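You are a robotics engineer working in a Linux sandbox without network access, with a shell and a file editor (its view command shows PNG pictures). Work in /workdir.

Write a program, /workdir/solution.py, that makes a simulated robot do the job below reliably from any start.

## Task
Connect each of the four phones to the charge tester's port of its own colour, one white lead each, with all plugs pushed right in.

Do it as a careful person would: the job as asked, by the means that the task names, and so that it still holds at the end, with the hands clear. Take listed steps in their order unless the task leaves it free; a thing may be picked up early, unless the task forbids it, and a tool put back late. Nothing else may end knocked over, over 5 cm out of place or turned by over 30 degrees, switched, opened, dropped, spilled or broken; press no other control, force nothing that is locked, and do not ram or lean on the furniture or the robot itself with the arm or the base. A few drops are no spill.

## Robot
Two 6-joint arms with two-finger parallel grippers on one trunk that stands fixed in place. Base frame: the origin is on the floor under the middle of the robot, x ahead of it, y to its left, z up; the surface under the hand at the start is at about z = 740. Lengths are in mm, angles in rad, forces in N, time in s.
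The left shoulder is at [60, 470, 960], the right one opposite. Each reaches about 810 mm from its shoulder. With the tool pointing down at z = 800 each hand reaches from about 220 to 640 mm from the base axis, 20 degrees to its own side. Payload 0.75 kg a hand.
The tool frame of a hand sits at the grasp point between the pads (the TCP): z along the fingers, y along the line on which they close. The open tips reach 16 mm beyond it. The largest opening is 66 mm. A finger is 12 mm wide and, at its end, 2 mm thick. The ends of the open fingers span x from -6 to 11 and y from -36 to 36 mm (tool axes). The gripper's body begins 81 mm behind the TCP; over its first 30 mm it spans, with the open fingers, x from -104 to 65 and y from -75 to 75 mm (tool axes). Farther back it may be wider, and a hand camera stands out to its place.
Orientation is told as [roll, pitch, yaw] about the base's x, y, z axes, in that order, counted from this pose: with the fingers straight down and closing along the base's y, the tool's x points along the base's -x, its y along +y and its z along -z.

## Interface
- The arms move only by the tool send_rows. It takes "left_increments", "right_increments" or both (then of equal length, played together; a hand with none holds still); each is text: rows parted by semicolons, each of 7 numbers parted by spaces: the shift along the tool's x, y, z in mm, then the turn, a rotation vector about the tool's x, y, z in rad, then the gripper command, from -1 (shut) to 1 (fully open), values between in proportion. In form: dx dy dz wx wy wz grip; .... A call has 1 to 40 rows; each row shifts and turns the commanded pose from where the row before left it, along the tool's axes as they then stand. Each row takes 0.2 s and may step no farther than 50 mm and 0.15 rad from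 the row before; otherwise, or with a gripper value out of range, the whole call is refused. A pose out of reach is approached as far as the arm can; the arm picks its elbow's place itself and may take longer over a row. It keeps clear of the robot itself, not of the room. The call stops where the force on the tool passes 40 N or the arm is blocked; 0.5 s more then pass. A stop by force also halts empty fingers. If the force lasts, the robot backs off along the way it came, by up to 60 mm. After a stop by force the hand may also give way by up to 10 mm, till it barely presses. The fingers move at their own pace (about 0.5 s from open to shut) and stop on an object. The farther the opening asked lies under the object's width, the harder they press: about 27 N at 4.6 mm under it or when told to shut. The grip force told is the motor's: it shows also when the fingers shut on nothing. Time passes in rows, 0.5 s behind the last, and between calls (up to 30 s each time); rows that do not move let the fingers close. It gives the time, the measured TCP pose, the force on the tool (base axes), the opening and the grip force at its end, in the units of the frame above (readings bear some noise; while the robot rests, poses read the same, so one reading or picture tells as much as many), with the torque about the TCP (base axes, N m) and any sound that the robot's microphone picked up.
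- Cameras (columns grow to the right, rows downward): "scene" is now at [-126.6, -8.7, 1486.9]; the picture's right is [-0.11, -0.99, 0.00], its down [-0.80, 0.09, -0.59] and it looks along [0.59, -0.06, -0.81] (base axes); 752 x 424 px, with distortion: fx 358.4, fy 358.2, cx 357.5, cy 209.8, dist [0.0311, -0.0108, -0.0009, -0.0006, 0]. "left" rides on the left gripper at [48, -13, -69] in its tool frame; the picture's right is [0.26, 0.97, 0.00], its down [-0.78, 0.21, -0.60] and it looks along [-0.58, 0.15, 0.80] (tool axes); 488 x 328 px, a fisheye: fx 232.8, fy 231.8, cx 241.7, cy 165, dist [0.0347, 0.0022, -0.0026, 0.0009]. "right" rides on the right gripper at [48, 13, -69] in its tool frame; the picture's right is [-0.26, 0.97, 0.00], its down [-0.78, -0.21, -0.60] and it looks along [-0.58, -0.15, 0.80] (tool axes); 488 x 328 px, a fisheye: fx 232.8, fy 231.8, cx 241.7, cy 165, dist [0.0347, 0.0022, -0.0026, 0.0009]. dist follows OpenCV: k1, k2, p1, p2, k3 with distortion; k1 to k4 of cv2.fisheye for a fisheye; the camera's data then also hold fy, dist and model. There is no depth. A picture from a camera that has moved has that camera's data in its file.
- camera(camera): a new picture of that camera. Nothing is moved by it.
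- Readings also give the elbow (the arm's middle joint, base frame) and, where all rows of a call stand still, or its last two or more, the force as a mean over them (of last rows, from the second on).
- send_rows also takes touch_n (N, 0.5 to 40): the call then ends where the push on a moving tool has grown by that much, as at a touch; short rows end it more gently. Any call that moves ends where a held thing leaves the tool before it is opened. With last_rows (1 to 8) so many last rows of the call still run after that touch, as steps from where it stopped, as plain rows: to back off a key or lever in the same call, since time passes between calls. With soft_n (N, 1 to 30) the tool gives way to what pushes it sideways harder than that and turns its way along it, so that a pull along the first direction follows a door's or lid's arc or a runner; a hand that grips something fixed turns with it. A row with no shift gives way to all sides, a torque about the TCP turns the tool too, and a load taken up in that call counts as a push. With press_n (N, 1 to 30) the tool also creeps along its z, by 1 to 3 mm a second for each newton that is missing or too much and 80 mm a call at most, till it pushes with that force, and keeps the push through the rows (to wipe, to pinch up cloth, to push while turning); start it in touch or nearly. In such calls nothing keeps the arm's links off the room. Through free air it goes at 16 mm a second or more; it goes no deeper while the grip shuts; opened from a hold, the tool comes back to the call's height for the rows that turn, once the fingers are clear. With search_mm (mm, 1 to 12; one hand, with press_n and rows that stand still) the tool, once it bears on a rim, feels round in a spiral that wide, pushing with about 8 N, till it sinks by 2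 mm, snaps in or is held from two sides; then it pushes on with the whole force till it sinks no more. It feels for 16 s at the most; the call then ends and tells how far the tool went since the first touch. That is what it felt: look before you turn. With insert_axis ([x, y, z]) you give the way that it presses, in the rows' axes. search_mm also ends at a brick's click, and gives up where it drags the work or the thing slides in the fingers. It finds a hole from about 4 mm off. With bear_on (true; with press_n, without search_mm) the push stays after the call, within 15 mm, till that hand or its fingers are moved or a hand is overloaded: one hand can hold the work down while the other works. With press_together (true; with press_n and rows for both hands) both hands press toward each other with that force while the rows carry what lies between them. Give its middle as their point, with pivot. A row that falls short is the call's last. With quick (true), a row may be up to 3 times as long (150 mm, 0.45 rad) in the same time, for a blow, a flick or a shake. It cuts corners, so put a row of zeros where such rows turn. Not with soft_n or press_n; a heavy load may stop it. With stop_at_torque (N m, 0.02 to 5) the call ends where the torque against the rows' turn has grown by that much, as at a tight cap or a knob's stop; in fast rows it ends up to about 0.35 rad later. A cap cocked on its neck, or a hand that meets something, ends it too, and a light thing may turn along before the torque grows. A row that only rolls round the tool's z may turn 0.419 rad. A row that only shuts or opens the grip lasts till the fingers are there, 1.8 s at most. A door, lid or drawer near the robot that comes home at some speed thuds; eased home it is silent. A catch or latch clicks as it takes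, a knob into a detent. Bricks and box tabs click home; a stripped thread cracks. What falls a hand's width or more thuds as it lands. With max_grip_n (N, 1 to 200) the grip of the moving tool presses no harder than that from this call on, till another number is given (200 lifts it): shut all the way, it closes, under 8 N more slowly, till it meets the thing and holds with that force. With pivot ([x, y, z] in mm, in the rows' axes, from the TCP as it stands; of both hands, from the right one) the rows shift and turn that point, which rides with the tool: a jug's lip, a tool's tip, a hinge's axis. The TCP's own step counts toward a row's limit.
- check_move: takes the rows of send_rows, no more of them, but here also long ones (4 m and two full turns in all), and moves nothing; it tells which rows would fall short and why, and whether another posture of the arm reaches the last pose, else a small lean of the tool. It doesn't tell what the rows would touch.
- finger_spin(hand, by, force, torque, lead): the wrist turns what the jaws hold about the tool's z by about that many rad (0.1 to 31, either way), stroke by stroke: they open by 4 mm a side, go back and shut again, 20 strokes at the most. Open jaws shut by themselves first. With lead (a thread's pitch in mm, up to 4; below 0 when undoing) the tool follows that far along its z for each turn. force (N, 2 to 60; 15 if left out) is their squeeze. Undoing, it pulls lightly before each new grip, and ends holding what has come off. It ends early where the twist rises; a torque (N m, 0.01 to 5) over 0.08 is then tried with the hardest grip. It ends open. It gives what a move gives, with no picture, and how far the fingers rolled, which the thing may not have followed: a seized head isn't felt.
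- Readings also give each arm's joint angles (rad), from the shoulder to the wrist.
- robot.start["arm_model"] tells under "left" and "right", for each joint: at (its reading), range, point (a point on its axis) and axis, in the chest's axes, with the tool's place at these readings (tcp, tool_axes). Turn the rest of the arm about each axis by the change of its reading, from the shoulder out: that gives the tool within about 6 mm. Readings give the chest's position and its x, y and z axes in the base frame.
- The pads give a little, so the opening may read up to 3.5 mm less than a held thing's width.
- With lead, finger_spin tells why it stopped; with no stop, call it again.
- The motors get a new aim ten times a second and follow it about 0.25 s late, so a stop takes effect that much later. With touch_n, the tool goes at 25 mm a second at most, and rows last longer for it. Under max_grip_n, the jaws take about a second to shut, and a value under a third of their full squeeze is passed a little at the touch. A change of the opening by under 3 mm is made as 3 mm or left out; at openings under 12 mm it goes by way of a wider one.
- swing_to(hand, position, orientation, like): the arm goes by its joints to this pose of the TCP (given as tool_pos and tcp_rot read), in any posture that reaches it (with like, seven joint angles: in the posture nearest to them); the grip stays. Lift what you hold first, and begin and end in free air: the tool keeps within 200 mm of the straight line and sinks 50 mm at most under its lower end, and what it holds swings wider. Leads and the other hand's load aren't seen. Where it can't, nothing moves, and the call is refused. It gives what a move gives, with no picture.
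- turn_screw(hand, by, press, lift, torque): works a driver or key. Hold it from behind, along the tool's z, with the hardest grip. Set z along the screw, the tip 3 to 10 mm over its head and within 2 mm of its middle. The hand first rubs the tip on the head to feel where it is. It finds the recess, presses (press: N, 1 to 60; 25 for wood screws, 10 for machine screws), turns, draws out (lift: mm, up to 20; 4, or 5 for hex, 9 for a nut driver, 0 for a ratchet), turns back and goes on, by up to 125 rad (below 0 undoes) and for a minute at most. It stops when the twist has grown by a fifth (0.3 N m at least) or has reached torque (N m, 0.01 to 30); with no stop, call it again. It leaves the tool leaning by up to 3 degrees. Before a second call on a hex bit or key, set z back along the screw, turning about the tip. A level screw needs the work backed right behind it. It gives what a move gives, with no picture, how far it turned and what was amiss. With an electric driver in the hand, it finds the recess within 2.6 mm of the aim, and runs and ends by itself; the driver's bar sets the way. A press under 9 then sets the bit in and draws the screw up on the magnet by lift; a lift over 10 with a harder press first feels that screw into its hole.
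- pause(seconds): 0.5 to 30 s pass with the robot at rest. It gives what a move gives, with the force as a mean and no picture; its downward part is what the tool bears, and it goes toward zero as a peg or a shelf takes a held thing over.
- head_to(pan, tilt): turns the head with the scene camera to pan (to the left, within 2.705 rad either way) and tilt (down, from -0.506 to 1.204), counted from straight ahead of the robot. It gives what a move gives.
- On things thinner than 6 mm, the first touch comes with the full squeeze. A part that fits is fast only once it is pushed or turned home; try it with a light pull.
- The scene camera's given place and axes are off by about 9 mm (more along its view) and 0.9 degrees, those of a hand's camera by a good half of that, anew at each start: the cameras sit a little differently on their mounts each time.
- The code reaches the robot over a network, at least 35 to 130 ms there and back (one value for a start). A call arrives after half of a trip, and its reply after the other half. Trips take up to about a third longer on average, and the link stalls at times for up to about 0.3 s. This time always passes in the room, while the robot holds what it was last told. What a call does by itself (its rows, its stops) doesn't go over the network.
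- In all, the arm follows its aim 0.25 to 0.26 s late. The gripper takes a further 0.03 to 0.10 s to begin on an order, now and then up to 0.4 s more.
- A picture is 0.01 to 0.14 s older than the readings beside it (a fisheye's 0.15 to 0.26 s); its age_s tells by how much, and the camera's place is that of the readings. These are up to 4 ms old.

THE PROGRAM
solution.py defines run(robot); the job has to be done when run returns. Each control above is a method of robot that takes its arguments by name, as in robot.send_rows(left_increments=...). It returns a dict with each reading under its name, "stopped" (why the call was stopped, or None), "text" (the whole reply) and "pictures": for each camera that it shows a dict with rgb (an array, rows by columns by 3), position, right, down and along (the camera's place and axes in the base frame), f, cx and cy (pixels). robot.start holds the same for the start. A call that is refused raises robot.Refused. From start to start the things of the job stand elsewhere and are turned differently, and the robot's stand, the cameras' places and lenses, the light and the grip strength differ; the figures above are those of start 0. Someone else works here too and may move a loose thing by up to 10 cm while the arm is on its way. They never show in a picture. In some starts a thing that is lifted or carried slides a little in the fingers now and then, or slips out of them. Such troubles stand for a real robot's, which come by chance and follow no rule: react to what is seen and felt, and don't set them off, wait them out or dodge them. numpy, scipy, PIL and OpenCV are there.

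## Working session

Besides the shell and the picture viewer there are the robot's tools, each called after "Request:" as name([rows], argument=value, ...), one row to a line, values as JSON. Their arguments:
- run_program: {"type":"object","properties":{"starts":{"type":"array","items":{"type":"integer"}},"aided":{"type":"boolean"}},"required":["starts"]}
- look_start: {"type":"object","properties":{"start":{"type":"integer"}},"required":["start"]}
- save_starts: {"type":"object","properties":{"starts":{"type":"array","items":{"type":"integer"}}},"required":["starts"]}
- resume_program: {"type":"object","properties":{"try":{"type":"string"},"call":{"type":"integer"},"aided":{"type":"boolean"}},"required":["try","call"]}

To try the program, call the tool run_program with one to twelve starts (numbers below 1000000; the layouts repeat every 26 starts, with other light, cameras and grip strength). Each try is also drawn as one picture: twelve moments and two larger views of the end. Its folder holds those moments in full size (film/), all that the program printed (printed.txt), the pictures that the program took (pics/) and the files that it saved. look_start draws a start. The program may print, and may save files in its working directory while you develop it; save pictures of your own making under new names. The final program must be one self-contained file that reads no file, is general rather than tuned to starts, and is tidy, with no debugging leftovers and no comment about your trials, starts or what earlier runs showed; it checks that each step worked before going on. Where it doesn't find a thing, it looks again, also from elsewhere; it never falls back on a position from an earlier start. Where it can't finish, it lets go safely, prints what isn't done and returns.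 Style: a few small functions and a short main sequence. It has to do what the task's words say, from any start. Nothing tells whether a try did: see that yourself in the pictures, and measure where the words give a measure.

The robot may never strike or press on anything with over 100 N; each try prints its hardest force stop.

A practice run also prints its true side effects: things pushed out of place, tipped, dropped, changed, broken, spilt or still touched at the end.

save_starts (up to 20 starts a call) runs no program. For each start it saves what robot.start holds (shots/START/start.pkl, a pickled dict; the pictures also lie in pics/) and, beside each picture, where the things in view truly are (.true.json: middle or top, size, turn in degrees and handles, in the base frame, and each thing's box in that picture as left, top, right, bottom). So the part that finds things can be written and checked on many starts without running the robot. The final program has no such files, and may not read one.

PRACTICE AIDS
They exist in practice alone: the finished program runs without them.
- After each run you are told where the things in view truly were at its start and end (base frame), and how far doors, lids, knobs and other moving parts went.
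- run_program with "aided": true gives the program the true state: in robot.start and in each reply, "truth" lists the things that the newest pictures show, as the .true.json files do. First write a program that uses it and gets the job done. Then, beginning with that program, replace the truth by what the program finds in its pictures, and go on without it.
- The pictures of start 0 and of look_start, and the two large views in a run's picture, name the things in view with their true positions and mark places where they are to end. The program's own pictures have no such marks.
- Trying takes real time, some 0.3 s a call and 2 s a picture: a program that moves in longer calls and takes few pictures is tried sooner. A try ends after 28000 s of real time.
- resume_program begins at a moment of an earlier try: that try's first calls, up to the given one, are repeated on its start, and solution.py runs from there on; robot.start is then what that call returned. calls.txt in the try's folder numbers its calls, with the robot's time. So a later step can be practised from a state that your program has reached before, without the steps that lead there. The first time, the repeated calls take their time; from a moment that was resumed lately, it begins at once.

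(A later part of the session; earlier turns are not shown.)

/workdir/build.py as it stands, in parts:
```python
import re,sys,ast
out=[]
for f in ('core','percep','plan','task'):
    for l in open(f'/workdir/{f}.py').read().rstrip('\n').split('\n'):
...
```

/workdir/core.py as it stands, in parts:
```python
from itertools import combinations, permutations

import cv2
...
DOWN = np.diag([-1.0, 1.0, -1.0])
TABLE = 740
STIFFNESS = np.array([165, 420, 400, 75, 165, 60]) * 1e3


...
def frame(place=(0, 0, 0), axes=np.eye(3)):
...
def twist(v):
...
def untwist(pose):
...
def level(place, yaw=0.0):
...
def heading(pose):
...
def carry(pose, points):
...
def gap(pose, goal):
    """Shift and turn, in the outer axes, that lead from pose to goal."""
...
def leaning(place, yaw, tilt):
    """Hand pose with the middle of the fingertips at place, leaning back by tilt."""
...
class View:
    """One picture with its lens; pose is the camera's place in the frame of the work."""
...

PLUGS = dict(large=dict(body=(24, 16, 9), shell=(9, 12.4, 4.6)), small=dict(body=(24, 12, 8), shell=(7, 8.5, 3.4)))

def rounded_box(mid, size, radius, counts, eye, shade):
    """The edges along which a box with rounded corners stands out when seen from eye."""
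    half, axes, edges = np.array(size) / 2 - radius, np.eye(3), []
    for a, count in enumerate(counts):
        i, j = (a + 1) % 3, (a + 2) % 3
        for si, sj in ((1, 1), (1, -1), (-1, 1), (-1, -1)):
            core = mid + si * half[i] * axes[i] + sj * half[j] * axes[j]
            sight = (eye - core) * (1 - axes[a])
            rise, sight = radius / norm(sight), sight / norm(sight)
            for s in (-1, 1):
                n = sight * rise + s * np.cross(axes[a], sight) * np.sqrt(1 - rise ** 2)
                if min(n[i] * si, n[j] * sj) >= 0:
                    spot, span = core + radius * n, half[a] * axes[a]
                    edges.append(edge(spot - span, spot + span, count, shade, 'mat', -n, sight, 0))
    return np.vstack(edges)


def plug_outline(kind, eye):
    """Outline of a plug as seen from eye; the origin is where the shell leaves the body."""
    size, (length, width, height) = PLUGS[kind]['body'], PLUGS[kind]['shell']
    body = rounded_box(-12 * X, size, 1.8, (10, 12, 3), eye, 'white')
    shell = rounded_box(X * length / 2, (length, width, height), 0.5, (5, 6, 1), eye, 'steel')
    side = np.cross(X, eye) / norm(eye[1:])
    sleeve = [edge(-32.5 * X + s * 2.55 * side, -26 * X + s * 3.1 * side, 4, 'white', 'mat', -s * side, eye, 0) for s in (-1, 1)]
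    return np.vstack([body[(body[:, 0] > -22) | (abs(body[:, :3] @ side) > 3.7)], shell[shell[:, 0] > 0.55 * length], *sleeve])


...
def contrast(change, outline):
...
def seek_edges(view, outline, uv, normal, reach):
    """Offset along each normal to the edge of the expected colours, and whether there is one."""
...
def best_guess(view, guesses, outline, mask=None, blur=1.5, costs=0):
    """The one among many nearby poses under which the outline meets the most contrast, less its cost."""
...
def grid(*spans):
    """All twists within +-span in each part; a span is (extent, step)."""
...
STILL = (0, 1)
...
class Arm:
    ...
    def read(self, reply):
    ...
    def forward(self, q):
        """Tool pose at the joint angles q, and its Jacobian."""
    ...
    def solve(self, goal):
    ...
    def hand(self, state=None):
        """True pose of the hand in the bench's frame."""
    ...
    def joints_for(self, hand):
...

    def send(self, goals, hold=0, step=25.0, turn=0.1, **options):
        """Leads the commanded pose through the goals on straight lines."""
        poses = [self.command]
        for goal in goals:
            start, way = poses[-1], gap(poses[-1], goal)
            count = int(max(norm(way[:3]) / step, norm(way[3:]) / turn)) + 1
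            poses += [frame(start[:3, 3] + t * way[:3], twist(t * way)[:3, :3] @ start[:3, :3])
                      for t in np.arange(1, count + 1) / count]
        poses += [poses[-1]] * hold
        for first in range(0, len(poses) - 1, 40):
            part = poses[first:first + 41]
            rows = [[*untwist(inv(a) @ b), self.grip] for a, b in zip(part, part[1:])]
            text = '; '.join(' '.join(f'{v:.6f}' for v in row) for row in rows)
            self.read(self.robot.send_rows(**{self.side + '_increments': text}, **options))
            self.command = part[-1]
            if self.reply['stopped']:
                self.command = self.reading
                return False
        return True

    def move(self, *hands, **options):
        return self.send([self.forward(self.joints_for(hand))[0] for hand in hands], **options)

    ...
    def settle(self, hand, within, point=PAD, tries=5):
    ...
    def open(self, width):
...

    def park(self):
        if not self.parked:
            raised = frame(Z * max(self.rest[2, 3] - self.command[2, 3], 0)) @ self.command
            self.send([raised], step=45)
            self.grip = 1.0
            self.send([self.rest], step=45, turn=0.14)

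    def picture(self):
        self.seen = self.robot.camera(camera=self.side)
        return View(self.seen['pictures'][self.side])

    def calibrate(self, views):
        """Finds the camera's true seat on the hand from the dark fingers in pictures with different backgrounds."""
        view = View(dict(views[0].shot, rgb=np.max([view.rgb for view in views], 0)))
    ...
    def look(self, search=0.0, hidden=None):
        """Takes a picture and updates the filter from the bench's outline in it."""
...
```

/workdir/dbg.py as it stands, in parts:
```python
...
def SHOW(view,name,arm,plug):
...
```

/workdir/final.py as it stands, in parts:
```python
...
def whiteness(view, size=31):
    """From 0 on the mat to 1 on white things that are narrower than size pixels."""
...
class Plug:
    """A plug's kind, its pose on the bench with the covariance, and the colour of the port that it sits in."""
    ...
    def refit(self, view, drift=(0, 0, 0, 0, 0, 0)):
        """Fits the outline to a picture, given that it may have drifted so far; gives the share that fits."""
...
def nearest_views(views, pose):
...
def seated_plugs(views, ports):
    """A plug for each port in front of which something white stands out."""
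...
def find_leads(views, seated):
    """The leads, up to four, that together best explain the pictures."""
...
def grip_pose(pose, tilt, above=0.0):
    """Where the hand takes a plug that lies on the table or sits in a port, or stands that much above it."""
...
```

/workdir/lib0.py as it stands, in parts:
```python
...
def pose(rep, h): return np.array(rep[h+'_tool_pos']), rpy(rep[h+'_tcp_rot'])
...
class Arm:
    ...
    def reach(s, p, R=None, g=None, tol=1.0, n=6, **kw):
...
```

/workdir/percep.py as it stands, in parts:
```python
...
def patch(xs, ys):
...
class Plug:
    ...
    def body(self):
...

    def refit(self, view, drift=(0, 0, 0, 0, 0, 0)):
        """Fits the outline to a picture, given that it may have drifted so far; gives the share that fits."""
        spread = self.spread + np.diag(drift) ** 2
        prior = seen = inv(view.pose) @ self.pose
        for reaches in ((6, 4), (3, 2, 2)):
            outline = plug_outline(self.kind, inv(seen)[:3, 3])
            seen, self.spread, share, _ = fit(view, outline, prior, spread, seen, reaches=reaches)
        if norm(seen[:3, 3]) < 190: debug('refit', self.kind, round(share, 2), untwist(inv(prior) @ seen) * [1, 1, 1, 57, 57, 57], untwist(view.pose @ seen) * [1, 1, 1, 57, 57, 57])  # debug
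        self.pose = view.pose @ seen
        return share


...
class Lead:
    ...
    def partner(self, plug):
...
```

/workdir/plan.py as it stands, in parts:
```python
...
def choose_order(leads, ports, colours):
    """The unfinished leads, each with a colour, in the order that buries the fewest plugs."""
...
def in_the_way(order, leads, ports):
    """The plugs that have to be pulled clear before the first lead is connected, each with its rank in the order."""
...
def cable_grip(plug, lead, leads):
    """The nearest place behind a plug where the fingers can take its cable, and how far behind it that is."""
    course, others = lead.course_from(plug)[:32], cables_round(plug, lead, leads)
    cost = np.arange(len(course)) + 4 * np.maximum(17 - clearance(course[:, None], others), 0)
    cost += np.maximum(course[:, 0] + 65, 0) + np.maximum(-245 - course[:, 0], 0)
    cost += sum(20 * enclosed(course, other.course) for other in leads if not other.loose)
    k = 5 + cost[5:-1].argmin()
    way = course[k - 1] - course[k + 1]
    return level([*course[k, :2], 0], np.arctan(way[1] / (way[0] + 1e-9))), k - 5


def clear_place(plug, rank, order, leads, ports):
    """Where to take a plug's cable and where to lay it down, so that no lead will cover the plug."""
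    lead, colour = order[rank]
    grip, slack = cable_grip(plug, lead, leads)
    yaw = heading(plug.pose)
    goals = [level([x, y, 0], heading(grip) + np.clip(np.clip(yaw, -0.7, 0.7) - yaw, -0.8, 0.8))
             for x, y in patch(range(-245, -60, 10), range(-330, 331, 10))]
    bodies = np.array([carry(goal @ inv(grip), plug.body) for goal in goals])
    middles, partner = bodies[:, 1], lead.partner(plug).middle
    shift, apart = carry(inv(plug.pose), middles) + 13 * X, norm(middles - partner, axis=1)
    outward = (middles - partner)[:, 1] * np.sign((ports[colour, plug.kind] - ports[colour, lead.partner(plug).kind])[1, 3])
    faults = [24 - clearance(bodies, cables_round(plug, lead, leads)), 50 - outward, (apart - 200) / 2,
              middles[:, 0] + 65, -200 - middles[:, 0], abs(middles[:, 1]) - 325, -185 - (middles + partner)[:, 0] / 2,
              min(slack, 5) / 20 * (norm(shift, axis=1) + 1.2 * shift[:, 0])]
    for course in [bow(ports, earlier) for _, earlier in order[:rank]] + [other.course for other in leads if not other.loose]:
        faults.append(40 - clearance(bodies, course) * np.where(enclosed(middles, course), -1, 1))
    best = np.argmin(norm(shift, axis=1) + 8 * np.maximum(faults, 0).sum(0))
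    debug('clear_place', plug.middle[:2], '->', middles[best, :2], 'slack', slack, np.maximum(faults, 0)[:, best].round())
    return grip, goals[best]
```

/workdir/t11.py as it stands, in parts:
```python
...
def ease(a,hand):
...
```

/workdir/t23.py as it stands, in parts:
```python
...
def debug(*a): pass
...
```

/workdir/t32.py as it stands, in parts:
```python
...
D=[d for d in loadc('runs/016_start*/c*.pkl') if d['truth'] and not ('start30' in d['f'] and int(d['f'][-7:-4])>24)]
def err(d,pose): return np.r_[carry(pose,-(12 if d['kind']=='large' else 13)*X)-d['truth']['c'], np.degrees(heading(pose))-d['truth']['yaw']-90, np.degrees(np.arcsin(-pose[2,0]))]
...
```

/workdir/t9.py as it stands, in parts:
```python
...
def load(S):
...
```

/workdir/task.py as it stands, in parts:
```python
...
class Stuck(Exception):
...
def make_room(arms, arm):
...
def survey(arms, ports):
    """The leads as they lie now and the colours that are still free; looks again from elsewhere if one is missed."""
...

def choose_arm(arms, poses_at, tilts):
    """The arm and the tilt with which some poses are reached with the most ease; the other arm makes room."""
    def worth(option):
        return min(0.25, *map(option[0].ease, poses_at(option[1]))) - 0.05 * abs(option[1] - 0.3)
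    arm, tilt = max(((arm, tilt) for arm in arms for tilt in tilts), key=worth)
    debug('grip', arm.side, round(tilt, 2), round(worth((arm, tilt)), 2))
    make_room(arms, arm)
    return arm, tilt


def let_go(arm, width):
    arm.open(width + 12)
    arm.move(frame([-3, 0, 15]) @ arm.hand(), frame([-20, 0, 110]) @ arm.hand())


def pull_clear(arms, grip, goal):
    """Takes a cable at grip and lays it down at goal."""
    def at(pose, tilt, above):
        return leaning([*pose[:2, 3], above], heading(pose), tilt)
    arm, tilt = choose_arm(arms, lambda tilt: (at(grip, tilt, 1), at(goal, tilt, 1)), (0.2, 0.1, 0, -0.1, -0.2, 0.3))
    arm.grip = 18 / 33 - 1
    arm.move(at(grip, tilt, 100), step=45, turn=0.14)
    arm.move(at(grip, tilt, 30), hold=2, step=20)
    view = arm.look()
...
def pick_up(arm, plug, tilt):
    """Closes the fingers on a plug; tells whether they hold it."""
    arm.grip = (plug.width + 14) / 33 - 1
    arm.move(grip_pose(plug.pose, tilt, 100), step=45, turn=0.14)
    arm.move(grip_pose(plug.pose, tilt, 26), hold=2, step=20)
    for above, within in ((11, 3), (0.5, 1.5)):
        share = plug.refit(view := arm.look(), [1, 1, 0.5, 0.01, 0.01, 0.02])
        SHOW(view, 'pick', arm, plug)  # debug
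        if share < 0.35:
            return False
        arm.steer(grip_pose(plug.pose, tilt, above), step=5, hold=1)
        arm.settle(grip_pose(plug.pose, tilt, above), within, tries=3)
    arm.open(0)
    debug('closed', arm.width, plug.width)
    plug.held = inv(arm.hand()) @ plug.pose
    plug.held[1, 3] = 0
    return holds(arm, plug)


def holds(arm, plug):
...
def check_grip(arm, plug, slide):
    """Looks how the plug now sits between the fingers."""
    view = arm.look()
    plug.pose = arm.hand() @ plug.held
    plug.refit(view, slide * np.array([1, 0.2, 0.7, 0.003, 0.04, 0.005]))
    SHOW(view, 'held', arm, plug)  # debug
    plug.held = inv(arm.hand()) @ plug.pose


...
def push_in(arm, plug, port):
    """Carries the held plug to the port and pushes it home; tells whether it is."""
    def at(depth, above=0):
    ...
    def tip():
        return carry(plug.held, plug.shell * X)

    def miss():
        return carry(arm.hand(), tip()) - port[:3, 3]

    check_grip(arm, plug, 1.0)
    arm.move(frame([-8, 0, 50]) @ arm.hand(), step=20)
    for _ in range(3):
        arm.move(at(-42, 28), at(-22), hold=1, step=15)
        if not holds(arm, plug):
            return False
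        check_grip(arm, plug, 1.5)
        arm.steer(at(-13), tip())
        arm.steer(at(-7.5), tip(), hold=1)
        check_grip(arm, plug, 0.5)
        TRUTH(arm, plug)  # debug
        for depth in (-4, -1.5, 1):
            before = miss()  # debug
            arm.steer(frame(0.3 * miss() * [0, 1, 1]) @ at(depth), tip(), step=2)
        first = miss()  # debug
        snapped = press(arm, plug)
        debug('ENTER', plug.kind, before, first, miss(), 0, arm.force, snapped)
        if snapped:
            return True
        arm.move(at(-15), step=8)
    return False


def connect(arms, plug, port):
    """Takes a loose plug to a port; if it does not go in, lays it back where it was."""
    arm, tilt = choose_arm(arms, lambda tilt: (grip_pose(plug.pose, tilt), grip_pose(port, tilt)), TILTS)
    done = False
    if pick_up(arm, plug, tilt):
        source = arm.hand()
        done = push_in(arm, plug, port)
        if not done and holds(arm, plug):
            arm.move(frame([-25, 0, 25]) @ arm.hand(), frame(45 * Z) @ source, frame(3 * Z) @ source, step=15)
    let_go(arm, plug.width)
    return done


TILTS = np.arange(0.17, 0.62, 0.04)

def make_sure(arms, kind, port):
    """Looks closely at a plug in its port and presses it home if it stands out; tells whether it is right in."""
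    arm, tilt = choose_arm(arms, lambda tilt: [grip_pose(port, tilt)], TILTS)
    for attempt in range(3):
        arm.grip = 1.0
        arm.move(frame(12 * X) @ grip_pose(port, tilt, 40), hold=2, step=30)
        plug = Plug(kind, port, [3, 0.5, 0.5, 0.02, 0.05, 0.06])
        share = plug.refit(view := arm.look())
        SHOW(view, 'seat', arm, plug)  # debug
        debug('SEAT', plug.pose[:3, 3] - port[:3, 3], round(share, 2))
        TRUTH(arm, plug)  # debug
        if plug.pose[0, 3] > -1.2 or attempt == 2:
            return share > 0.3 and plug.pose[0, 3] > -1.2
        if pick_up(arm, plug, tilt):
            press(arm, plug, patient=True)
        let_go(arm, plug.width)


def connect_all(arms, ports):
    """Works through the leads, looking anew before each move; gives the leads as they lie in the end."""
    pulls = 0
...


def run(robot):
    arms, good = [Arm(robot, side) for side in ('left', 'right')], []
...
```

View /workdir/v/a.png

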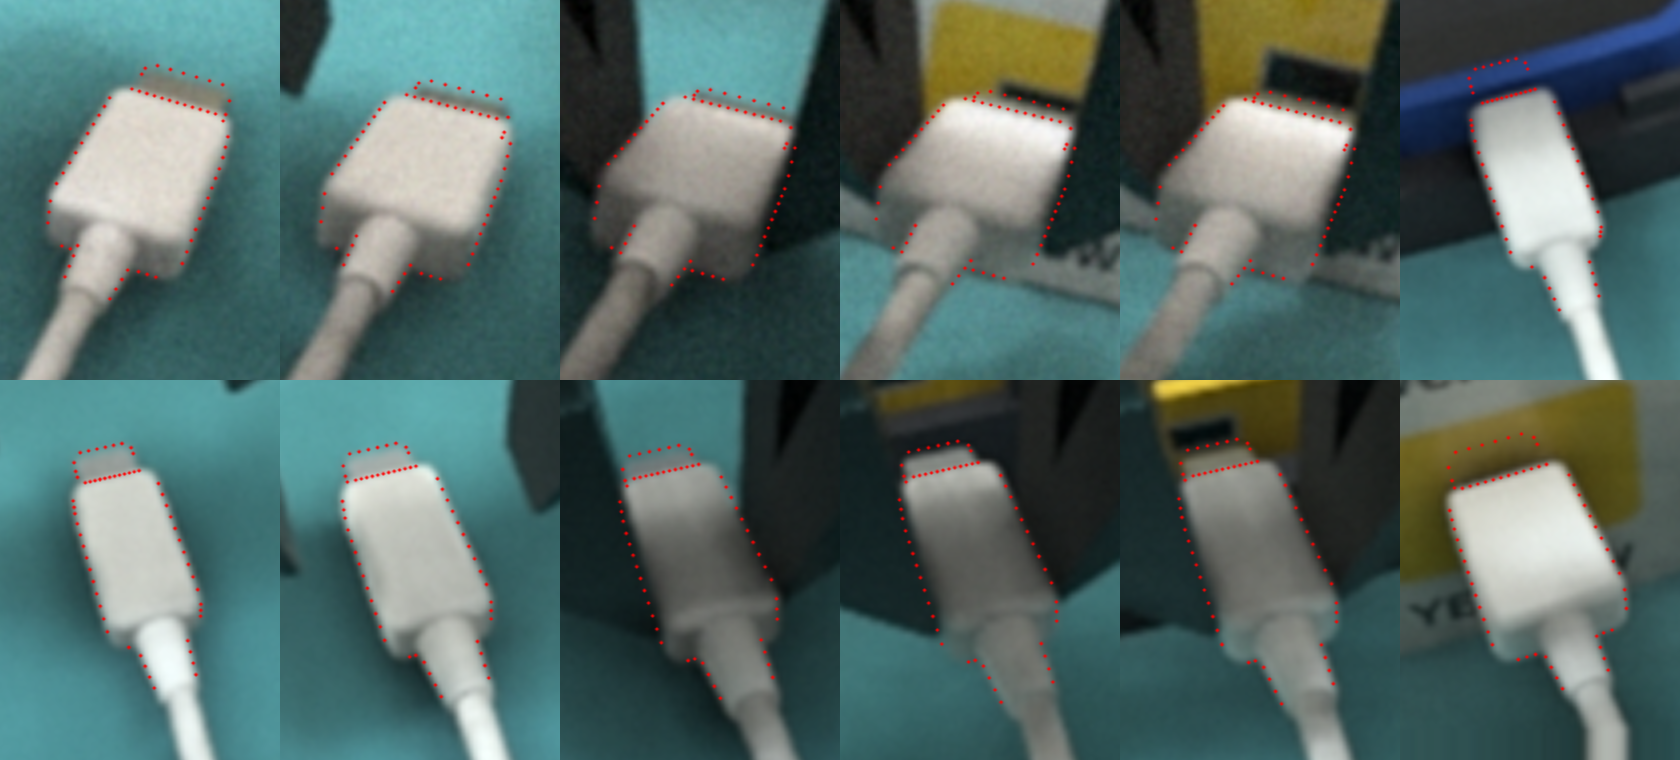

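```bash
cd /workdir && cat > t34.py <<'E'
from t32 import *
# mean residual (mm, + = true edge lies inward) per group on table picks
for kind in PLUGS:
  for name in ('pick','held'):
    G={}
    for d in D:
        if d['kind']!=kind or d['name']!=name or abs(err(d,d['plug'])[:3]).max()>1: continue
        p=Plug(kind,d['plug'],[1,.5,.1,.005,.005,.02]); v=d['view']; p.refit(v)
        seen=inv(v.pose)@p.pose; e,uv,n=lay(v,seen,plug_outline(kind,inv(seen)[:3,3])); off,found=seek_edges(v,e,uv,n,4)
        mm=norm(carry(seen,e[:,:3]),axis=1)/232
        for r,o,f,m in zip(e,off,found,mm):
            part='shell' if r[0]>2 else 'sleeve' if r[0]<-25.5 else 'body'
            ax=int(np.argmax(abs(r[3:6]))); g=(part,'side' if ax==0 else 'vert' if ax==2 else 'front' if r[0]>-10 else 'rear')
            G.setdefault(g,[]).append(o*m if f else np.nan)
    print(kind,name,{' '.join(g):(round(float(np.nanmedian(v)),2),round(float(np.isfinite(v).mean()),1)) for g,v in sorted(G.items())})
E
python t34.py
```

```text
large pick {'body front': (-0.03, 1.0), 'body rear': (-0.02, 0.8), 'body side': (0.0, 1.0), 'body vert': (-0.0, 1.0), 'shell front': (0.56, 1.0), 'shell side': (0.1, 1.0), 'shell vert': (0.14, 1.0), 'sleeve side': (-0.01, 1.0)}
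large held {'body front': (-0.03, 0.9), 'body rear': (0.01, 0.8), 'body side': (0.07, 0.9), 'body vert': (-0.01, 0.8), 'shell front': (0.42, 0.7), 'shell side': (0.02, 0.3), 'shell vert': (0.3, 0.3), 'sleeve side': (-0.03, 1.0)}
small pick {'body front': (-0.0, 0.9), 'body rear': (-0.0, 1.0), 'body side': (-0.0, 1.0), 'body vert': (0.02, 1.0), 'shell front': (0.74, 1.0), 'shell side': (0.14, 1.0), 'shell vert': (0.29, 1.0), 'sleeve side': (0.01, 1.0)}
small held {'body front': (-0.07, 0.4), 'body rear': (0.02, 1.0), 'body side': (0.17, 0.9), 'body vert': (0.01, 0.8), 'shell front': (0.65, 0.3), 'shell side': (0.17, 0.2), 'shell vert': (0.72, 0.2), 'sleeve side': (-0.04, 1.0)}
```

```bash
cd /workdir && python - <<'E'
s=open('core.py').read()
s=s.replace("shell = rounded_box(X * length / 2, (length, width, height), 0.5, (5, 6, 1), eye, 'steel')","shell = rounded_box(X * (length / 2 - 1), (length, width, height), 0.5, (5, 8, 1), eye, 'steel')")
s=s.replace("shell[shell[:, 0] > 0.55 * length]","shell[shell[:, 0] > 0.5 * length]").replace("shell=(9, 12.4, 4.6)","shell=(9, 12.2, 4.6)").replace("shell=(7, 8.5, 3.4)","shell=(7, 8.3, 3.4)")
open('core.py','w').write(s)
E
cat > t35.py <<'E'
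from t32 import *
import time
seqs=[]
for i in range(len(D)-4):
    if [d['name'] for d in D[i:i+5]]==['pick']*2+['held']*3: seqs.append(D[i:i+5])
def tiperr(d,pose):
    t=d['truth']; T=level(t['c'],np.radians(t['yaw']+90))@twist([0,0,0,0,np.radians(90-t['tilt']),0])
    L=21 if d['kind']=='large' else 20
    return np.r_[carry(pose,PLUGS[d['kind']]['shell'][0]*X)-carry(T,L*X),np.degrees(untwist(inv(T)@pose)[4])]
MID=frame(-13*X)
def search(p,view,extent,lam,blur=1.5,cap=40):
    g=grid(*zip(extent,(.75,.75,.75,.07,.07,.05))); v=np.c_[g[:,:3,3],Rotation.from_matrix(g[:,:3,:3]).as_rotvec()]
    prior=inv(view.pose)@p.pose
    cost=lam*norm(v/np.maximum(extent,1e-6),axis=1)
    best=best_guess(view,prior@MID@g@inv(MID),plug_outline(p.kind,inv(prior)[:3,3]),None,blur,cost)
    mv=untwist(inv(prior)@best); p.pose=view.pose@best; p.spread=p.spread+np.diag(mv**2)
    return mv
def trial(seq,rng,e0,slide,lam,drifts,blur=1.5):
    d=seq[0]; t=d['truth']; kind=d['kind']
    T=level(np.r_[t['c'][:2],4.2],np.radians(t['yaw']+90))@frame((12 if kind=='large' else 13)*X)
    p=Plug(kind,T@twist(rng.uniform(-1,1,6)*e0),[1,1,.5,.02,.02,.03]); out=[]
    for k,d in enumerate(seq):
        v=d['view']
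        if k==2: held=inv(d['hand'])@p.pose; held[1,3]=0
        if k==3: held=held@MID@twist(rng.uniform(-1,1,6)*slide)@inv(MID)
        if k>=2: p.pose=d['hand']@held
        if lam is not None: search(p,v,(6,3,0,0,0,.15) if k<2 else (8,0,5,0,.45,0),lam[k>=2],blur)
        sh=p.refit(v,[1,1,.5,.01,.01,.02] if k<2 else drifts[k-2]*np.array([1,.2,.7,.003,.04,.005]))
        if k>=2: held=inv(d['hand'])@p.pose
        out.append(np.r_[tiperr(d,p.pose),sh])
    return np.array(out)
def test(label,n=3,**kw):
    rng=np.random.default_rng(0); a=dict(e0=[5,2,0,0,0,.1],slide=np.zeros(6),lam=None,drifts=(1,1.5,.5)); a.update(kw)
    R=np.array([trial(s,rng,**a) for s in seqs for _ in range(n)])
    f=lambda E:f"rms {np.sqrt((E[:,:4]**2).mean(0)).round(2)} bad {((abs(E[:,0])>2.2)|(norm(E[:,1:3],axis=1)>1.6)).sum():2d} sh {np.percentile(E[:,4],[0,10]).round(2)}"
    print(f'{label:22s} pick',f(R[:,1]),'| port',f(R[:,4]),'/',len(R),flush=True); return R
if __name__=='__main__':
    S=np.array([5,0,3,0,.25,0])
    test('none'); test('none slide',slide=S)
    for lam in ((50,100),(100,300),(200,600)):
        test(f'{lam}',lam=lam); test(f'{lam} slide',lam=lam,slide=S)
E
time python t35.py
```

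```text
none                   pick rms [2.49 1.2  0.4  0.71] bad 32 sh [0.07 0.35] | port rms [2.46 0.54 0.63 1.39] bad 25 sh [0.13 0.23] / 84
none slide             pick rms [2.49 1.2  0.4  0.71] bad 32 sh [0.07 0.35] | port rms [3.61 0.58 3.15 7.73] bad 68 sh [0.06 0.18] / 84
(50, 100)              pick rms [0.6  0.53 0.42 0.83] bad  0 sh [0.73 0.81] | port rms [0.96 0.53 2.86 4.49] bad 39 sh [0.35 0.38] / 84
(50, 100) slide        pick rms [0.6  0.53 0.42 0.83] bad  0 sh [0.73 0.81] | port rms [1.55 0.52 3.26 7.51] bad 45 sh [0.25 0.36] / 84
(100, 300)             pick rms [0.6  0.53 0.43 0.84] bad  0 sh [0.75 0.82] | port rms [1.31 0.51 2.83 4.47] bad 42 sh [0.36 0.38] / 84
(100, 300) slide       pick rms [0.6  0.53 0.43 0.84] bad  0 sh [0.75 0.82] | port rms [1.67 0.52 2.76 4.83] bad 41 sh [0.31 0.37] / 84
(200, 600)             pick rms [0.68 0.53 0.43 0.84] bad  1 sh [0.52 0.81] | port rms [1.62 0.51 1.48 2.72] bad 28 sh [0.34 0.41] / 84
(200, 600) slide       pick rms [0.68 0.53 0.43 0.84] bad  1 sh [0.52 0.81] | port rms [1.9  0.53 2.99 6.17] bad 43 sh [0.28 0.33] / 84
real	2m58.079s
user	2m58.552s
sys	0m1.479s
```

```bash
cd /workdir && sed -i 's/if lam is not None: search/if lam is not None and lam[k>=2]: search/; s/^def test(label,n=3/def test(label,n=1/' t35.py && cat > t36.py <<'E'
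from t35 import *
S=np.array([5,0,3,0,.25,0])
for dr in ((1,1.5,.5),(.5,.5,.3),(.5,.2,.1),(.2,.1,.1),(1,2,2)):
    R=test(str(dr),lam=(60,0),drifts=dr); print('    mean',R[:,4].mean(0),'sd',R[:,4].std(0))
R=test('slide',n=3,lam=(60,0),drifts=(.5,.5,.3),slide=S)
e=norm(R[:,4,:3]*[.3,1,1],axis=1); o=e.argsort(); print(np.c_[e,R[:,2,4],R[:,3,4],R[:,4,4]][o][::4].T)
E
time python t36.py
```

```text
(1, 1.5, 0.5)          pick rms [0.6  0.53 0.42 0.84] bad  0 sh [0.75 0.82] | port rms [0.67 0.5  0.47 0.62] bad  0 sh [0.42 0.45] / 28
    mean [0.25 0.18 0.22 0.21 0.56] sd [0.62 0.47 0.41 0.58 0.09]
(0.5, 0.5, 0.3)        pick rms [0.6  0.53 0.42 0.84] bad  0 sh [0.75 0.82] | port rms [0.6  0.5  0.46 0.9 ] bad  0 sh [0.38 0.42] / 28
    mean [0.21 0.18 0.08 0.63 0.54] sd [0.56 0.47 0.45 0.64 0.1 ]
(0.5, 0.2, 0.1)        pick rms [0.6  0.53 0.42 0.84] bad  0 sh [0.75 0.82] | port rms [0.58 0.5  0.46 1.16] bad  0 sh [0.28 0.38] / 28
    mean [0.15 0.17 0.01 0.93 0.53] sd [0.55 0.47 0.46 0.69 0.11]
(0.2, 0.1, 0.1)        pick rms [0.6  0.53 0.42 0.84] bad  0 sh [0.75 0.82] | port rms [0.59 0.5  0.64 1.13] bad  1 sh [0.09 0.32] / 28
    mean [-0.05  0.18 -0.19  0.89  0.47] sd [0.59 0.47 0.61 0.7  0.15]
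(1, 2, 2)              pick rms [0.6  0.53 0.42 0.84] bad  0 sh [0.75 0.82] | port rms [0.79 0.53 0.67 1.13] bad  1 sh [0.38 0.47] / 28
    mean [ 0.36  0.16  0.36 -0.37  0.57] sd [0.7  0.51 0.57 1.07 0.1 ]
slide                  pick rms [0.6  0.53 0.42 0.84] bad  0 sh [0.75 0.82] | port rms [2.85 0.52 3.4  7.92] bad 74 sh [0.02 0.1 ] / 84
[[0.42 0.8  1.05 1.2  1.56 1.68 1.78 2.13 2.51 2.7  2.92 3.   3.15 3.36 3.88 4.19 4.64 4.96 5.17 5.67 6.22]
 [0.77 0.75 0.59 0.73 0.8  0.81 0.68 0.84 0.78 0.61 0.59 0.7  0.56 0.72 0.67 0.34 0.81 0.68 0.78 0.78 0.72]
 [0.3  0.18 0.11 0.19 0.1  0.05 0.3  0.12 0.41 0.4  0.11 0.25 0.17 0.28 0.19 0.1  0.28 0.17 0.14 0.23 0.21]
 [0.3  0.33 0.11 0.25 0.34 0.2  0.28 0.28 0.4  0.3  0.1  0.28 0.17 0.3  0.19 0.16 0.38 0.2  0.17 0.23 0.28]]
real	0m24.801s
user	0m24.390s
sys	0m0.339s
```

```bash
cd /workdir && cat > t37.py <<'E'
from t35 import *
import copy
S=np.array([5,0,3,0,.25,0])
rng=np.random.default_rng(1); out=[]
for seq in seqs:
    d=seq[0]; kind=d['kind']; p=Plug(kind,d['plug'],[1,1,.5,.02,.02,.03])
    for k,d in enumerate(seq):
        v=d['view']
        if k==2: held=inv(d['hand'])@p.pose; held[1,3]=0
        if k==3: held=held@MID@twist(rng.uniform(-1,1,6)*S)@inv(MID)
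        if k>=2: p.pose=d['hand']@held
        if k<2: search(p,v,(6,3,0,0,0,.15),60)
        before=copy.copy(p)
        sh=sh0=p.refit(v,[1,1,.5,.01,.01,.02] if k<2 else (1,1.5,.5)[k-2]*np.array([1,.2,.7,.003,.04,.005]))
        if k==3 and sh<0.42:
            best=[]; t=time.time()
            for g in grid((6,3),STILL,(3,3),STILL,(.3,.15),STILL):
                q=copy.copy(before); q.pose=before.pose@MID@g@inv(MID); best.append((q.refit(v,1.5*np.array([1,.2,.7,.003,.04,.005])),q))
            sh,p=max(best,key=lambda b:b[0])
        if k>=2: held=inv(d['hand'])@p.pose
        if k==3: s3=(sh0,sh)
    out.append(np.r_[tiperr(d,p.pose),s3,sh,kind=='large'])
out=np.array(out); print(out[out[:,-1].argsort()],time.time()-t)
E
time python t37.py
```

```text
[[  0.94  -0.36   0.7   -3.09   0.33   0.58   0.49   0.  ]
 [ -0.64   0.16   0.29   1.22   0.44   0.44   0.59   0.  ]
 [  0.82  -0.17   1.71  -4.36   0.23   0.41   0.49   0.  ]
 [  0.37  -0.06   0.31  -1.18   0.36   0.41   0.51   0.  ]
 [ -1.18   0.85  -0.32   1.53   0.33   0.48   0.45   0.  ]
 [  2.7   -0.49   2.58  -5.56   0.45   0.45   0.43   0.  ]
 [ -0.97   0.41   7.1   -7.94   0.36   0.43   0.42   0.  ]
 [ -0.27   0.24   3.61  -7.61   0.08   0.6    0.48   0.  ]
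 [ -2.12   1.26   8.25 -17.26   0.39   0.42   0.4    0.  ]
 [  1.4    0.55   0.09  -1.94   0.3    0.46   0.48   0.  ]
 [  1.33   0.95   0.1    0.03   0.39   0.43   0.52   0.  ]
 [ -1.07   0.31   7.46 -18.61   0.42   0.45   0.5    0.  ]
 [ -0.85  -0.03   8.55 -20.11   0.42   0.47   0.48   0.  ]
 [  0.69  -0.13   0.48  -0.25   0.25   0.48   0.49   0.  ]
 [ -1.     0.5    0.62   1.28   0.56   0.56   0.7    1.  ]
 [  0.18   0.51   0.26   0.79   0.38   0.83   0.65   1.  ]
 [  0.36   0.94   0.51  -3.86   0.5    0.5    0.8    1.  ]
 [  4.19   0.65  -3.1    6.96   0.44   0.44   0.45   1.  ]
 [  1.32   0.31  -0.21   0.44   0.31   0.72   0.66   1.  ]
 [  0.33   0.58   0.53  -0.63   0.36   0.64   0.66   1.  ]
 [  0.46  -0.31   0.55  -0.54   0.41   0.61   0.69   1.  ]
 [  0.81   0.53  -0.72   0.64   0.52   0.52   0.58   1.  ]
 [  1.4   -0.16  -1.26   1.12   0.67   0.67   0.54   1.  ]
 [ -0.95  -0.27   1.37  -0.73   0.38   0.59   0.63   1.  ]
 [  0.91  -0.63  -0.23  -0.33   0.6    0.6    0.68   1.  ]
 [  0.05  -0.41   0.87   0.25   0.24   0.7    0.58   1.  ]
 [  0.69   0.17  -0.16   0.05   0.23   0.56   0.59   1.  ]
 [  0.86   0.68   0.01   0.36   0.24   0.63   0.73   1.  ]] 1.0858337879180908
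real	0m25.177s
user	0m24.885s
sys	0m0.303s
```

```bash
cd /workdir && cat t11.py | head -20; cat > t38.py <<'E'
from t31 import *
class R: start=pickle.load(open('shots/0/start.pkl','rb'))
arms=[Arm(R,s) for s in ('left','right')]
for a in arms: a.q=a.solve(a.rest)
for face in (478,528):
  for y0 in (-125,75):
    for a in arms: a.state[:4]=[face,y0,740,0]
    print(face,y0)
    for y in (245,153,69,23,-23,-69,-153,-245):
        port=frame([0,y,30]); print(f'{y:5d}',' | '.join(' '.join(f'{int(100*a.ease(grip_pose(port,t))):2d}' for t in TILTS[::2]) for a in arms))
E
python t38.py
```

```text
from t9 import *
exec(open('/workdir/percep.py').read())
np.set_printoptions(precision=2,suppress=True,linewidth=170)
class R: start=pickle.load(open('shots/0/start.pkl','rb'))
arms=[Arm(R,s) for s in('left','right')]
def ease(a,hand):
    q=a.joints_for(hand)+a.state[4:10]; pose,J=a.forward(q)
    if norm(gap(pose,level(a.state[:3],a.state[3])@hand@inv(twist(a.state[10:]))))>.01: return 0.
    return min(np.linalg.svd(J/np.repeat([300,1],3)[:,None])[1][-1], abs(a.limits-q[:,None]).min())
if __name__=='__main__':
  print(arms[0].limits.T,arms[0].q)
  for fx,y0 in((528,-125),(528,75),(478,-25)):
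    for a in arms: a.state[:3]=fx,y0,740
    print('bench',fx,y0)
    for y in(245,153,69,23,-23,-69,-153,-245):
        print(y,*[np.array([ease(a,leaning([-13,y,31],0,t)) for t in np.radians([10,15,20,25,30,35,40])]) for a in arms])
    for y in(255,85,-85,-255):
        print('survey',y,*[np.array([ease(a,level([-150,y,0])@twist([0,0,0,-a.sign*r,0,0])@leaning([0,0,200],0,-.35)) for r in (0,.1,.2,.3,.4,.5)]) for a in arms])
478 -125
  245 32 33 33 30 27 24 |  0  0  0  0  0  0
  153 18 22 24 26 27 27 |  0  0  0  6 11 14
   69  0  0  0  0  0  0 | 24 27 28 29 29 28
   23  0  0  0  0  0  0 | 30 32 32 30 28 26
  -23  0  0  0  0  0  0 | 34 35 32 28 24 22
  -69  0  0  0  0  0  0 | 37 34 29 24 20 18
 -153  0  0  0  0  0  0 | 34 28 23 17 13 11
 -245  0  0  0  0  0  0 | 30 24 17 11  6  6
478 75
  245 32 26 20 14 10  8 |  0  0  0  0  0  0
  153 37 32 26 21 17 15 |  0  0  0  0  0  0
   69 34 34 32 28 25 22 |  0  0  0  0  0  0
   23 30 32 32 31 28 26 |  0  0  0  0  0  0
  -23 24 26 28 29 29 28 |  0  0  0  0  0  0
  -69  6 14 19 22 24 25 |  0  7 13 17 20 22
 -153  0  0  0  0  0  0 | 28 29 31 30 29 27
 -245  0  0  0  0  0  0 | 36 35 31 26 23 20
528 -125
  245 26 28 30 30 28 25 |  0  0  0  0  0  0
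  153  0  1 10 16 20 22 |  0  0  0  0  0  0
   69  0  0  0  0  0  0 |  9 17 22 24 26 26
   23  0  0  0  0  0  0 | 24 26 28 29 28 26
  -23  0  0  0  0  0  0 | 29 31 32 30 26 23
  -69  0  0  0  0  0  0 | 33 34 32 27 23 19
 -153  0  0  0  0  0  0 | 37 33 27 21 16 12
 -245  0  0  0  0  0  0 | 36 29 22 16  9  5
528 75
  245 37 31 25 18 13  9 |  0  0  0  0  0  0
  153 35 35 30 25 20 16 |  0  0  0  0  0  0
   69 29 31 32 30 27 23 |  0  0  0  0  0  0
   23 23 26 28 29 28 26 |  0  0  0  0  0  0
  -23  7 15 20 24 25 26 |  0  0  0  0  0  0
  -69  0  0  0  4 10 14 |  0  0  0  0  3  8
 -153  0  0  0  0  0  0 | 19 23 25 27 28 27
 -245  0  0  0  0  0  0 | 31 33 32 29 25 21
```

```bash
cd /workdir && python - <<'E'
s=open('core.py').read()
s=s.replace("from itertools import combinations, permutations\n","import re\nfrom itertools import combinations, permutations\n")
a=s.index("    def send(self"); b=s.index("    def move(self")
s=s[:a]+'''    def rows(self, poses):
        rows = [[*untwist(inv(a) @ b), self.grip] for a, b in zip(poses, poses[1:])]
        return {self.side + '_increments': '; '.join(' '.join(f'{v:.6f}' for v in row) for row in rows)}

    def can_reach(self, hands):
        """Whether the arm gets to each pose from above, with some room left to the robot's body."""
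        way = [frame(shift) @ hand for hand in hands for shift in (100 * Z, [-8, 0, -8], 100 * Z)]
        poses = [self.command] + [self.forward(self.joints_for(hand))[0] for hand in way]
        return 'short' not in self.robot.check_move(**self.rows(poses))['text']

    def send(self, goals, hold=0, step=25.0, turn=0.1):
        """Leads the commanded pose through the goals on straight lines; tells whether it got to the end."""
        poses = [self.command]
        for goal in goals:
            start, way = poses[-1], gap(poses[-1], goal)
            count = int(max(norm(way[:3]) / step, norm(way[3:]) / turn)) + 1
            poses += [frame(start[:3, 3] + t * way[:3], twist(t * way)[:3, :3] @ start[:3, :3])
                      for t in np.arange(1, count + 1) / count]
        poses += [poses[-1]] * hold
        for first in range(0, len(poses) - 1, 40):
            part = poses[first:first + 41]
            self.read(self.robot.send_rows(**self.rows(part)))
            short = re.search(r'out of reach.*?row (\\d+)', self.reply['text'])
            self.command = self.reading if self.reply['stopped'] else part[int(short[1]) if short else -1]
            if self.reply['stopped'] or short:
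                debug('SHORT', [l for l in self.reply['text'].split('\\n') if 'reach' in l or 'stopped' in l])
                return False
        return True

'''+s[b:]
a=s.index("    def park(self"); b=s.index("    def picture(self")
s=s[:a]+'''    def park(self):
        if not self.parked:
            raised = frame(Z * max(self.rest[2, 3] - self.command[2, 3], 0)) @ self.command
            self.send([raised], step=45)
            self.grip = 1.0
            self.send([self.rest], step=45, turn=0.14)
            if norm(self.reading - self.rest) > 35:
                debug('SWING', self.side, gap(self.reading, self.rest))
                like = self.robot.start[self.side + '_joint angles']
                self.read(self.robot.swing_to(hand=self.side, position=list(self.rest[:3, 3]), orientation=[0, 0, 0], like=like))
                self.command = self.rest

'''+s[b:]
open('core.py','w').write(s)

s=open('percep.py').read()
s=s.replace('''    def refit(self, view, drift''','''    def search(self, view):
        """Shifts a plug that lies on the table to where its outline meets the most contrast."""
        moves, prior = grid((6, 0.75), (3, 0.75), STILL, STILL, STILL, (0.15, 0.05)), inv(view.pose) @ self.pose
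        outline, costs = plug_outline(self.kind, inv(prior)[:3, 3]), 10 * norm(moves[:, :3, 3], axis=1)
        self.pose = view.pose @ best_guess(view, prior @ frame(-13 * X) @ moves @ frame(13 * X), outline, costs=costs)

    def refit(self, view, drift''')
open('percep.py','w').write(s)

s=open('plan.py').read()
a=s.index("    way = course[k - 1]"); b=s.index("    bodies = np.array")
s=s[:a]+'''    way = course[k - 1] - course[k + 1]
    return level([*course[k, :2], 0], np.arctan2(way[1], way[0])), k - 5


def clear_place(plug, rank, order, leads, ports, near):
    """Where to take a plug's cable and where to lay it down: clear of all leads, and so near to the plug's port."""
    lead, colour = order[rank]
    grip, slack = cable_grip(plug, lead, leads)
    yaw, port = heading(plug.pose), ports[colour, plug.kind]
    goals = [level([x, y, 0], heading(grip) + np.clip(np.clip(yaw, -0.5, 0.5) - yaw, -0.8, 0.8))
             for x, y in patch(range(-245, -60, 10), range(-330, 331, 10))]
'''+s[b:]
s=s.replace("np.sign((ports[colour, plug.kind] - ports","np.sign((port - ports")
s=s.replace("""              min(slack, 5) / 20 * (norm(shift, axis=1) + 1.2 * shift[:, 0])]""","""              min(slack, 5) / 20 * (norm(shift, axis=1) + 1.2 * shift[:, 0]),
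              (norm(middles[:, :2] - [-100, port[1, 3]], axis=1) - near) / 3]""")
open('plan.py','w').write(s)

s=open('task.py').read()
a=s.index("def choose_arm"); b=s.index("def let_go")
s=s[:a]+'''def choose_arm(arms, poses_at, tilts, least=0.0):
    """The arm and the tilt with which some poses, above all the last, are reached with the most ease; else None."""
    def worth(arm, tilt):
        *first, last = map(arm.ease, poses_at(tilt))
        return min(0.25, last, *np.multiply(first, 2.5)) - 0.05 * abs(tilt - 0.3)
    for value, tilt, k in sorted(((worth(arm, tilt), tilt, k) for k, arm in enumerate(arms) for tilt in tilts), reverse=True):
        if value > least:
            make_room(arms, arms[k])
            debug('grip', arms[k].side, round(tilt, 2), round(value, 2), np.array([arms[k].ease(p) for p in poses_at(tilt)]))
            if arms[k].can_reach(poses_at(tilt)):
                return arms[k], tilt
    return None, None


'''+s[b:]
s=s.replace('''    def at(pose, tilt, above):
        return leaning([*pose[:2, 3], above], heading(pose), tilt)
    arm, tilt = choose_arm(arms, lambda tilt: (at(grip, tilt, 1), at(goal, tilt, 1)), (0.2, 0.1, 0, -0.1, -0.2, 0.3))
''','''    def at(pose, tilt, above):
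        return leaning([*pose[:2, 3], above], heading(pose) + np.pi * (grip[0, 0] + goal[0, 0] < 0), tilt)
    arm, tilt = choose_arm(arms, lambda tilt: (at(grip, tilt, 1), at(goal, tilt, 1)), (0.2, 0.1, 0, -0.1, -0.2, 0.3))
    if arm is None:
        return
''')
s=s.replace('''        share = plug.refit(view := arm.look(), [1, 1, 0.5, 0.01, 0.01, 0.02])
''','''        plug.search(view := arm.look())
        share = plug.refit(view, [1, 1, 0.5, 0.01, 0.01, 0.02])
''')
s=s.replace('''    """Looks how the plug now sits between the fingers."""''','''    """Looks how the plug now sits between the fingers; tells whether that is about as before."""''')
s=s.replace('''    plug.refit(view, slide * np.array([1, 0.2, 0.7, 0.003, 0.04, 0.005]))
    SHOW(view, 'held', arm, plug)  # debug
    plug.held = inv(arm.hand()) @ plug.pose
''','''    share = plug.refit(view, slide * np.array([1, 0.2, 0.7, 0.003, 0.04, 0.005]))
    SHOW(view, 'held', arm, plug)  # debug
    plug.held = inv(arm.hand()) @ plug.pose
    return share > 0.38
''')
s=s.replace('''    for _ in range(3):
        arm.move(at(-42, 28), at(-22), hold=1, step=15)
        if not holds(arm, plug):
            return False
        check_grip(arm, plug, 1.5)
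''','''    arm.move(at(-42, 28), at(-22), hold=1, step=15)
    for attempt in range(3):
        if not holds(arm, plug) or not check_grip(arm, plug, 1.5) and attempt:
            return False
''')
s=s.replace("        arm.move(at(-15), step=8)\n","        arm.move(at(-22), hold=1, step=8)\n")
a=s.index("def connect(arms"); b=s.index("def make_sure")
s=s[:a]+'''def connect(arm, tilt, plug, port):
    """Takes a loose plug to a port; if it does not go in, lays it back where it was."""
    if pick_up(arm, plug, tilt):
        source = arm.hand()
        if not push_in(arm, plug, port) and holds(arm, plug):
            arm.move(frame([-15, 0, 25]) @ arm.hand(), frame(45 * Z) @ source, frame(10 * Z) @ source, step=15)
            arm.settle(frame(3 * Z) @ source, 2, tries=2)
    let_go(arm, plug.width)


'''+s[b:]
s=s.replace('''    arm, tilt = choose_arm(arms, lambda tilt: [grip_pose(port, tilt)], TILTS)
    for attempt in range(3):''','''    arm, tilt = choose_arm(arms, lambda tilt: [grip_pose(port, tilt)], TILTS)
    for attempt in range(3 if arm else 0):''')
a=s.index("def connect_all"); b=s.index("def run(")
s=s[:a]+'''def advance(arms, leads, ports, colours, moves):
    """Pulls a plug clear or connects one, given the moves made since a plug last went in; tells which it did."""
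    order = choose_order(leads, ports, colours)
    lead, colour = order[0]
    plugs = sorted(lead.loose, key=lambda plug: abs(norm(ports[colour, plug.kind][:3, 3] - lead.partner(plug).middle) - 140))
    plug = plugs[moves.count('connect') // 2 % len(plugs)]
    port, blocking = ports[colour, plug.kind], in_the_way(order, leads, ports)
    debug('=== order', [c for _, c in order], 'blocking', [(r, p.kind) for r, p in blocking], 'next', colour, plug.kind, moves, 'pic', NPIC[0] + 1)
    may_pull = moves[-4:] != ['pull'] * 4
    if blocking and may_pull:
        rank, plug = blocking[len(moves) % len(blocking)]
        pull_clear(arms, *clear_place(plug, rank, order, leads, ports, near=220))
        return 'pull'
    arm, tilt = choose_arm(arms, lambda tilt: (grip_pose(plug.pose, tilt), grip_pose(port, tilt)), TILTS, 0.1 * may_pull)
    if arm is None or moves[-2:] == ['connect'] * 2:
        pull_clear(arms, *clear_place(plug, 0, order, leads, ports, near=40))
        return 'pull'
    connect(arm, tilt, plug, port)
    return 'connect'


def connect_all(arms, ports):
    """Works through the leads, looking anew before each move; gives the leads as they lie in the end."""
    moves, most = [], 0
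    while True:
        leads, colours = survey(arms, ports)
        seated = sum(2 - len(lead.loose) for lead in leads)
        if seated > most:
            moves, most = [], seated
        if len(moves) > 15 or not any(lead.loose for lead in leads):
            return leads
        moves.append(advance(arms, leads, ports, colours, moves))


'''+s[b:]
open('task.py','w').write(s)
s=open('core.py').read()
s=s.replace("TABLE = 740\n","TABLE = 740\nTILTS = np.arange(0.17, 0.62, 0.04)\n")
open('core.py','w').write(s)
E
python build.py; cat t23.py | head -50
```

```text
1024 lines
from t16 import *
import time
for f in('percep','plan'): exec(open(f'/workdir/{f}.py').read())
np.set_printoptions(precision=1,suppress=True,linewidth=170)
def debug(*a): pass
PORTLOG=[];ALT=[];MARGIN=[]
def prep(vs):
    for v in vs: v.white=whiteness(v)
    return vs
def all_surveys(pat='runs/014_*'):
    for f in sorted(glob.glob(pat+'/survey*.pkl')):
        yield f[5:-13],int(f[-6:-4]),loads(f[:-13],int(f[-6:-4]))
px=lambda p:np.c_[420-p[:,1],-p[:,0]].round().astype(np.int32)
COL=((0,0,255),(255,0,0),(0,140,0),(255,0,255))
def box(im,pose,w,c): cv2.polylines(im,[px(carry(pose,[[0,w/2,0],[9,0,0],[0,-w/2,0],[-24,-w/2,0],[-24,w/2,0]]))],True,c)
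def draw(vs,leads):
    im=np.ascontiguousarray(ortho(vs)[...,::-1].astype(np.uint8))
    for l,c in zip(leads,COL):
        cv2.polylines(im,[px(l.course)],False,c)
        for p in l.plugs: box(im,p.pose,p.width,c)
    return im
if __name__=='__main__':
  on=[];off=[];ims=[]
  for D,k,(vs,T,done,ports) in all_surveys():
    PORTLOG.clear(); seated=seated_plugs(prep(vs),ports)
    for c,kind,*v in PORTLOG: (on if any(norm(t[kind][:3,3]-ports[c,kind][:3,3])<5 for t in T) else off).append(v)
    if k==0:
        leads=find_leads(vs,seated); t0=time.time(); order=choose_order(leads,ports,list(TESTER_PORTS)); B=in_the_way(order,leads,ports); im=draw(vs,leads)
        cv2.polylines(im,[px(bow(ports,order[0][1]))],False,(0,255,255))
        for r,p in B:
            g,goal=clear_place(p,r,order,leads,ports); box(im,goal@inv(g)@p.pose,p.width,(0,0,0)); cv2.arrowedLine(im,*px(np.array([g[:3,3],goal[:3,3]])),(0,0,0))
        print(D,[c for _,c in order],[(r,p.kind) for r,p in B],round(time.time()-t0,2)); ims.append(im)
  print('on',np.sort(on,0)[:4].T,'off',np.array(sorted(off,key=lambda v:-v[1])[:6]).T); mont(ims,'v/a.png',2,1.0)
```

```bash
cd /workdir && cat > t39.py <<'E'
from t31 import *
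np.set_printoptions(precision=1,suppress=True,linewidth=170)
def debug(*a): pass
def loadsv(f):
    V,T,L,ports=pickle.load(open(f,'rb')); vs=[]
    for shot,pose,mask in V:
        v=View(shot); v.pose,v.mask=pose,mask; v.white=whiteness(v); vs.append(v)
    return vs,T,L,ports
if __name__=='__main__':
  E=[];doubts=[];gaps=[]
  fs=sorted(f for p in sys.argv[1:] for f in glob.glob(f'runs/{p}/survey*.pkl') if int(f[-6:-4])<9)
  for f in fs:
    vs,T,L,ports=loadsv(f); seated=seated_plugs(vs,ports); leads=find_leads(vs,seated); bad=len(leads)!=4
    for l in leads:
        doubts.append(l.doubt)
        for p in l.loose:
            k,t=min(T,key=lambda t:norm(t[1][:3,3]-p.pose[:3,3])); e=untwist(inv(t)@p.pose)*[1,1,1,57,57,57]
            if k!=p.kind or norm(e[:2])>6: bad=True
            else: E.append(e)
            other=Plug([k for k in PLUGS if k!=p.kind][0],level(p.pose[:3,3]*[1,1,0]+4*Z,heading(p.pose)),[3,2,1,.05,.05,.1]); me=Plug(p.kind,other.pose,[3,2,1,.05,.05,.1]); v=nearest_views(vs,p.pose)[0]
            gaps.append((me.refit(v),other.refit(v)))
    if bad: print('BAD',f,[(l.colour,int(l.doubt)) for l in leads])
  E=np.array(E); print(len(fs),len(E),'rms',np.sqrt((E**2).mean(0)),'max',abs(E).max(0)); print('doubt',np.percentile(doubts,[0,50,90,99,100]))
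  np.set_printoptions(precision=2); g=np.array(gaps); print('share',np.percentile(g[:,0],[0,1,10,50]),'other',np.percentile(g[:,1],[50,90,100]),'gap',np.percentile(g[:,0]-g[:,1],[0,1,10,50]))
E
(time python t39.py '015_*' > /tmp/a.txt 2>&1 &) ; time python t39.py '016_*'; sleep 45; cat /tmp/a.txt
```

```text
BAD runs/016_start30/survey08.pkl [('red', 1), ('green', 1), (None, 6)]
36 164 rms [0.8 0.5 0.3 0.6 0.6 0.6] max [1.6 2.  1.2 1.5 1.5 2.6]
doubt [-2.1  1.7  2.8  5.9  6.5]
share [0.5  0.64 0.74 0.9 ] other [0.48 0.6  0.68] gap [-0.03  0.12  0.3   0.42]
<string>:179: RuntimeWarning: invalid value encountered in sqrt
real	2m12.149s
user	2m10.275s
sys	0m0.636s
```

```bash
cd /workdir && sed -i 's/np.sqrt(1 - rise \*\* 2)/np.sqrt(max(1 - rise ** 2, 0))/' core.py && sleep 20; cat /tmp/a.txt
```

```text
<string>:179: RuntimeWarning: invalid value encountered in sqrt
BAD runs/015_start2/survey01.pkl [(None, 0), (None, 0), ('green', 1), (None, 11)]
54 250 rms [1.  0.6 0.3 0.6 0.5 1. ] max [ 2.1  4.   2.9  1.6  1.8 13.3]
doubt [-2.4  1.8  4.   7.  11.1]
share [0.37 0.59 0.72 0.85] other [0.48 0.62 0.74] gap [0.01 0.06 0.18 0.38]
```

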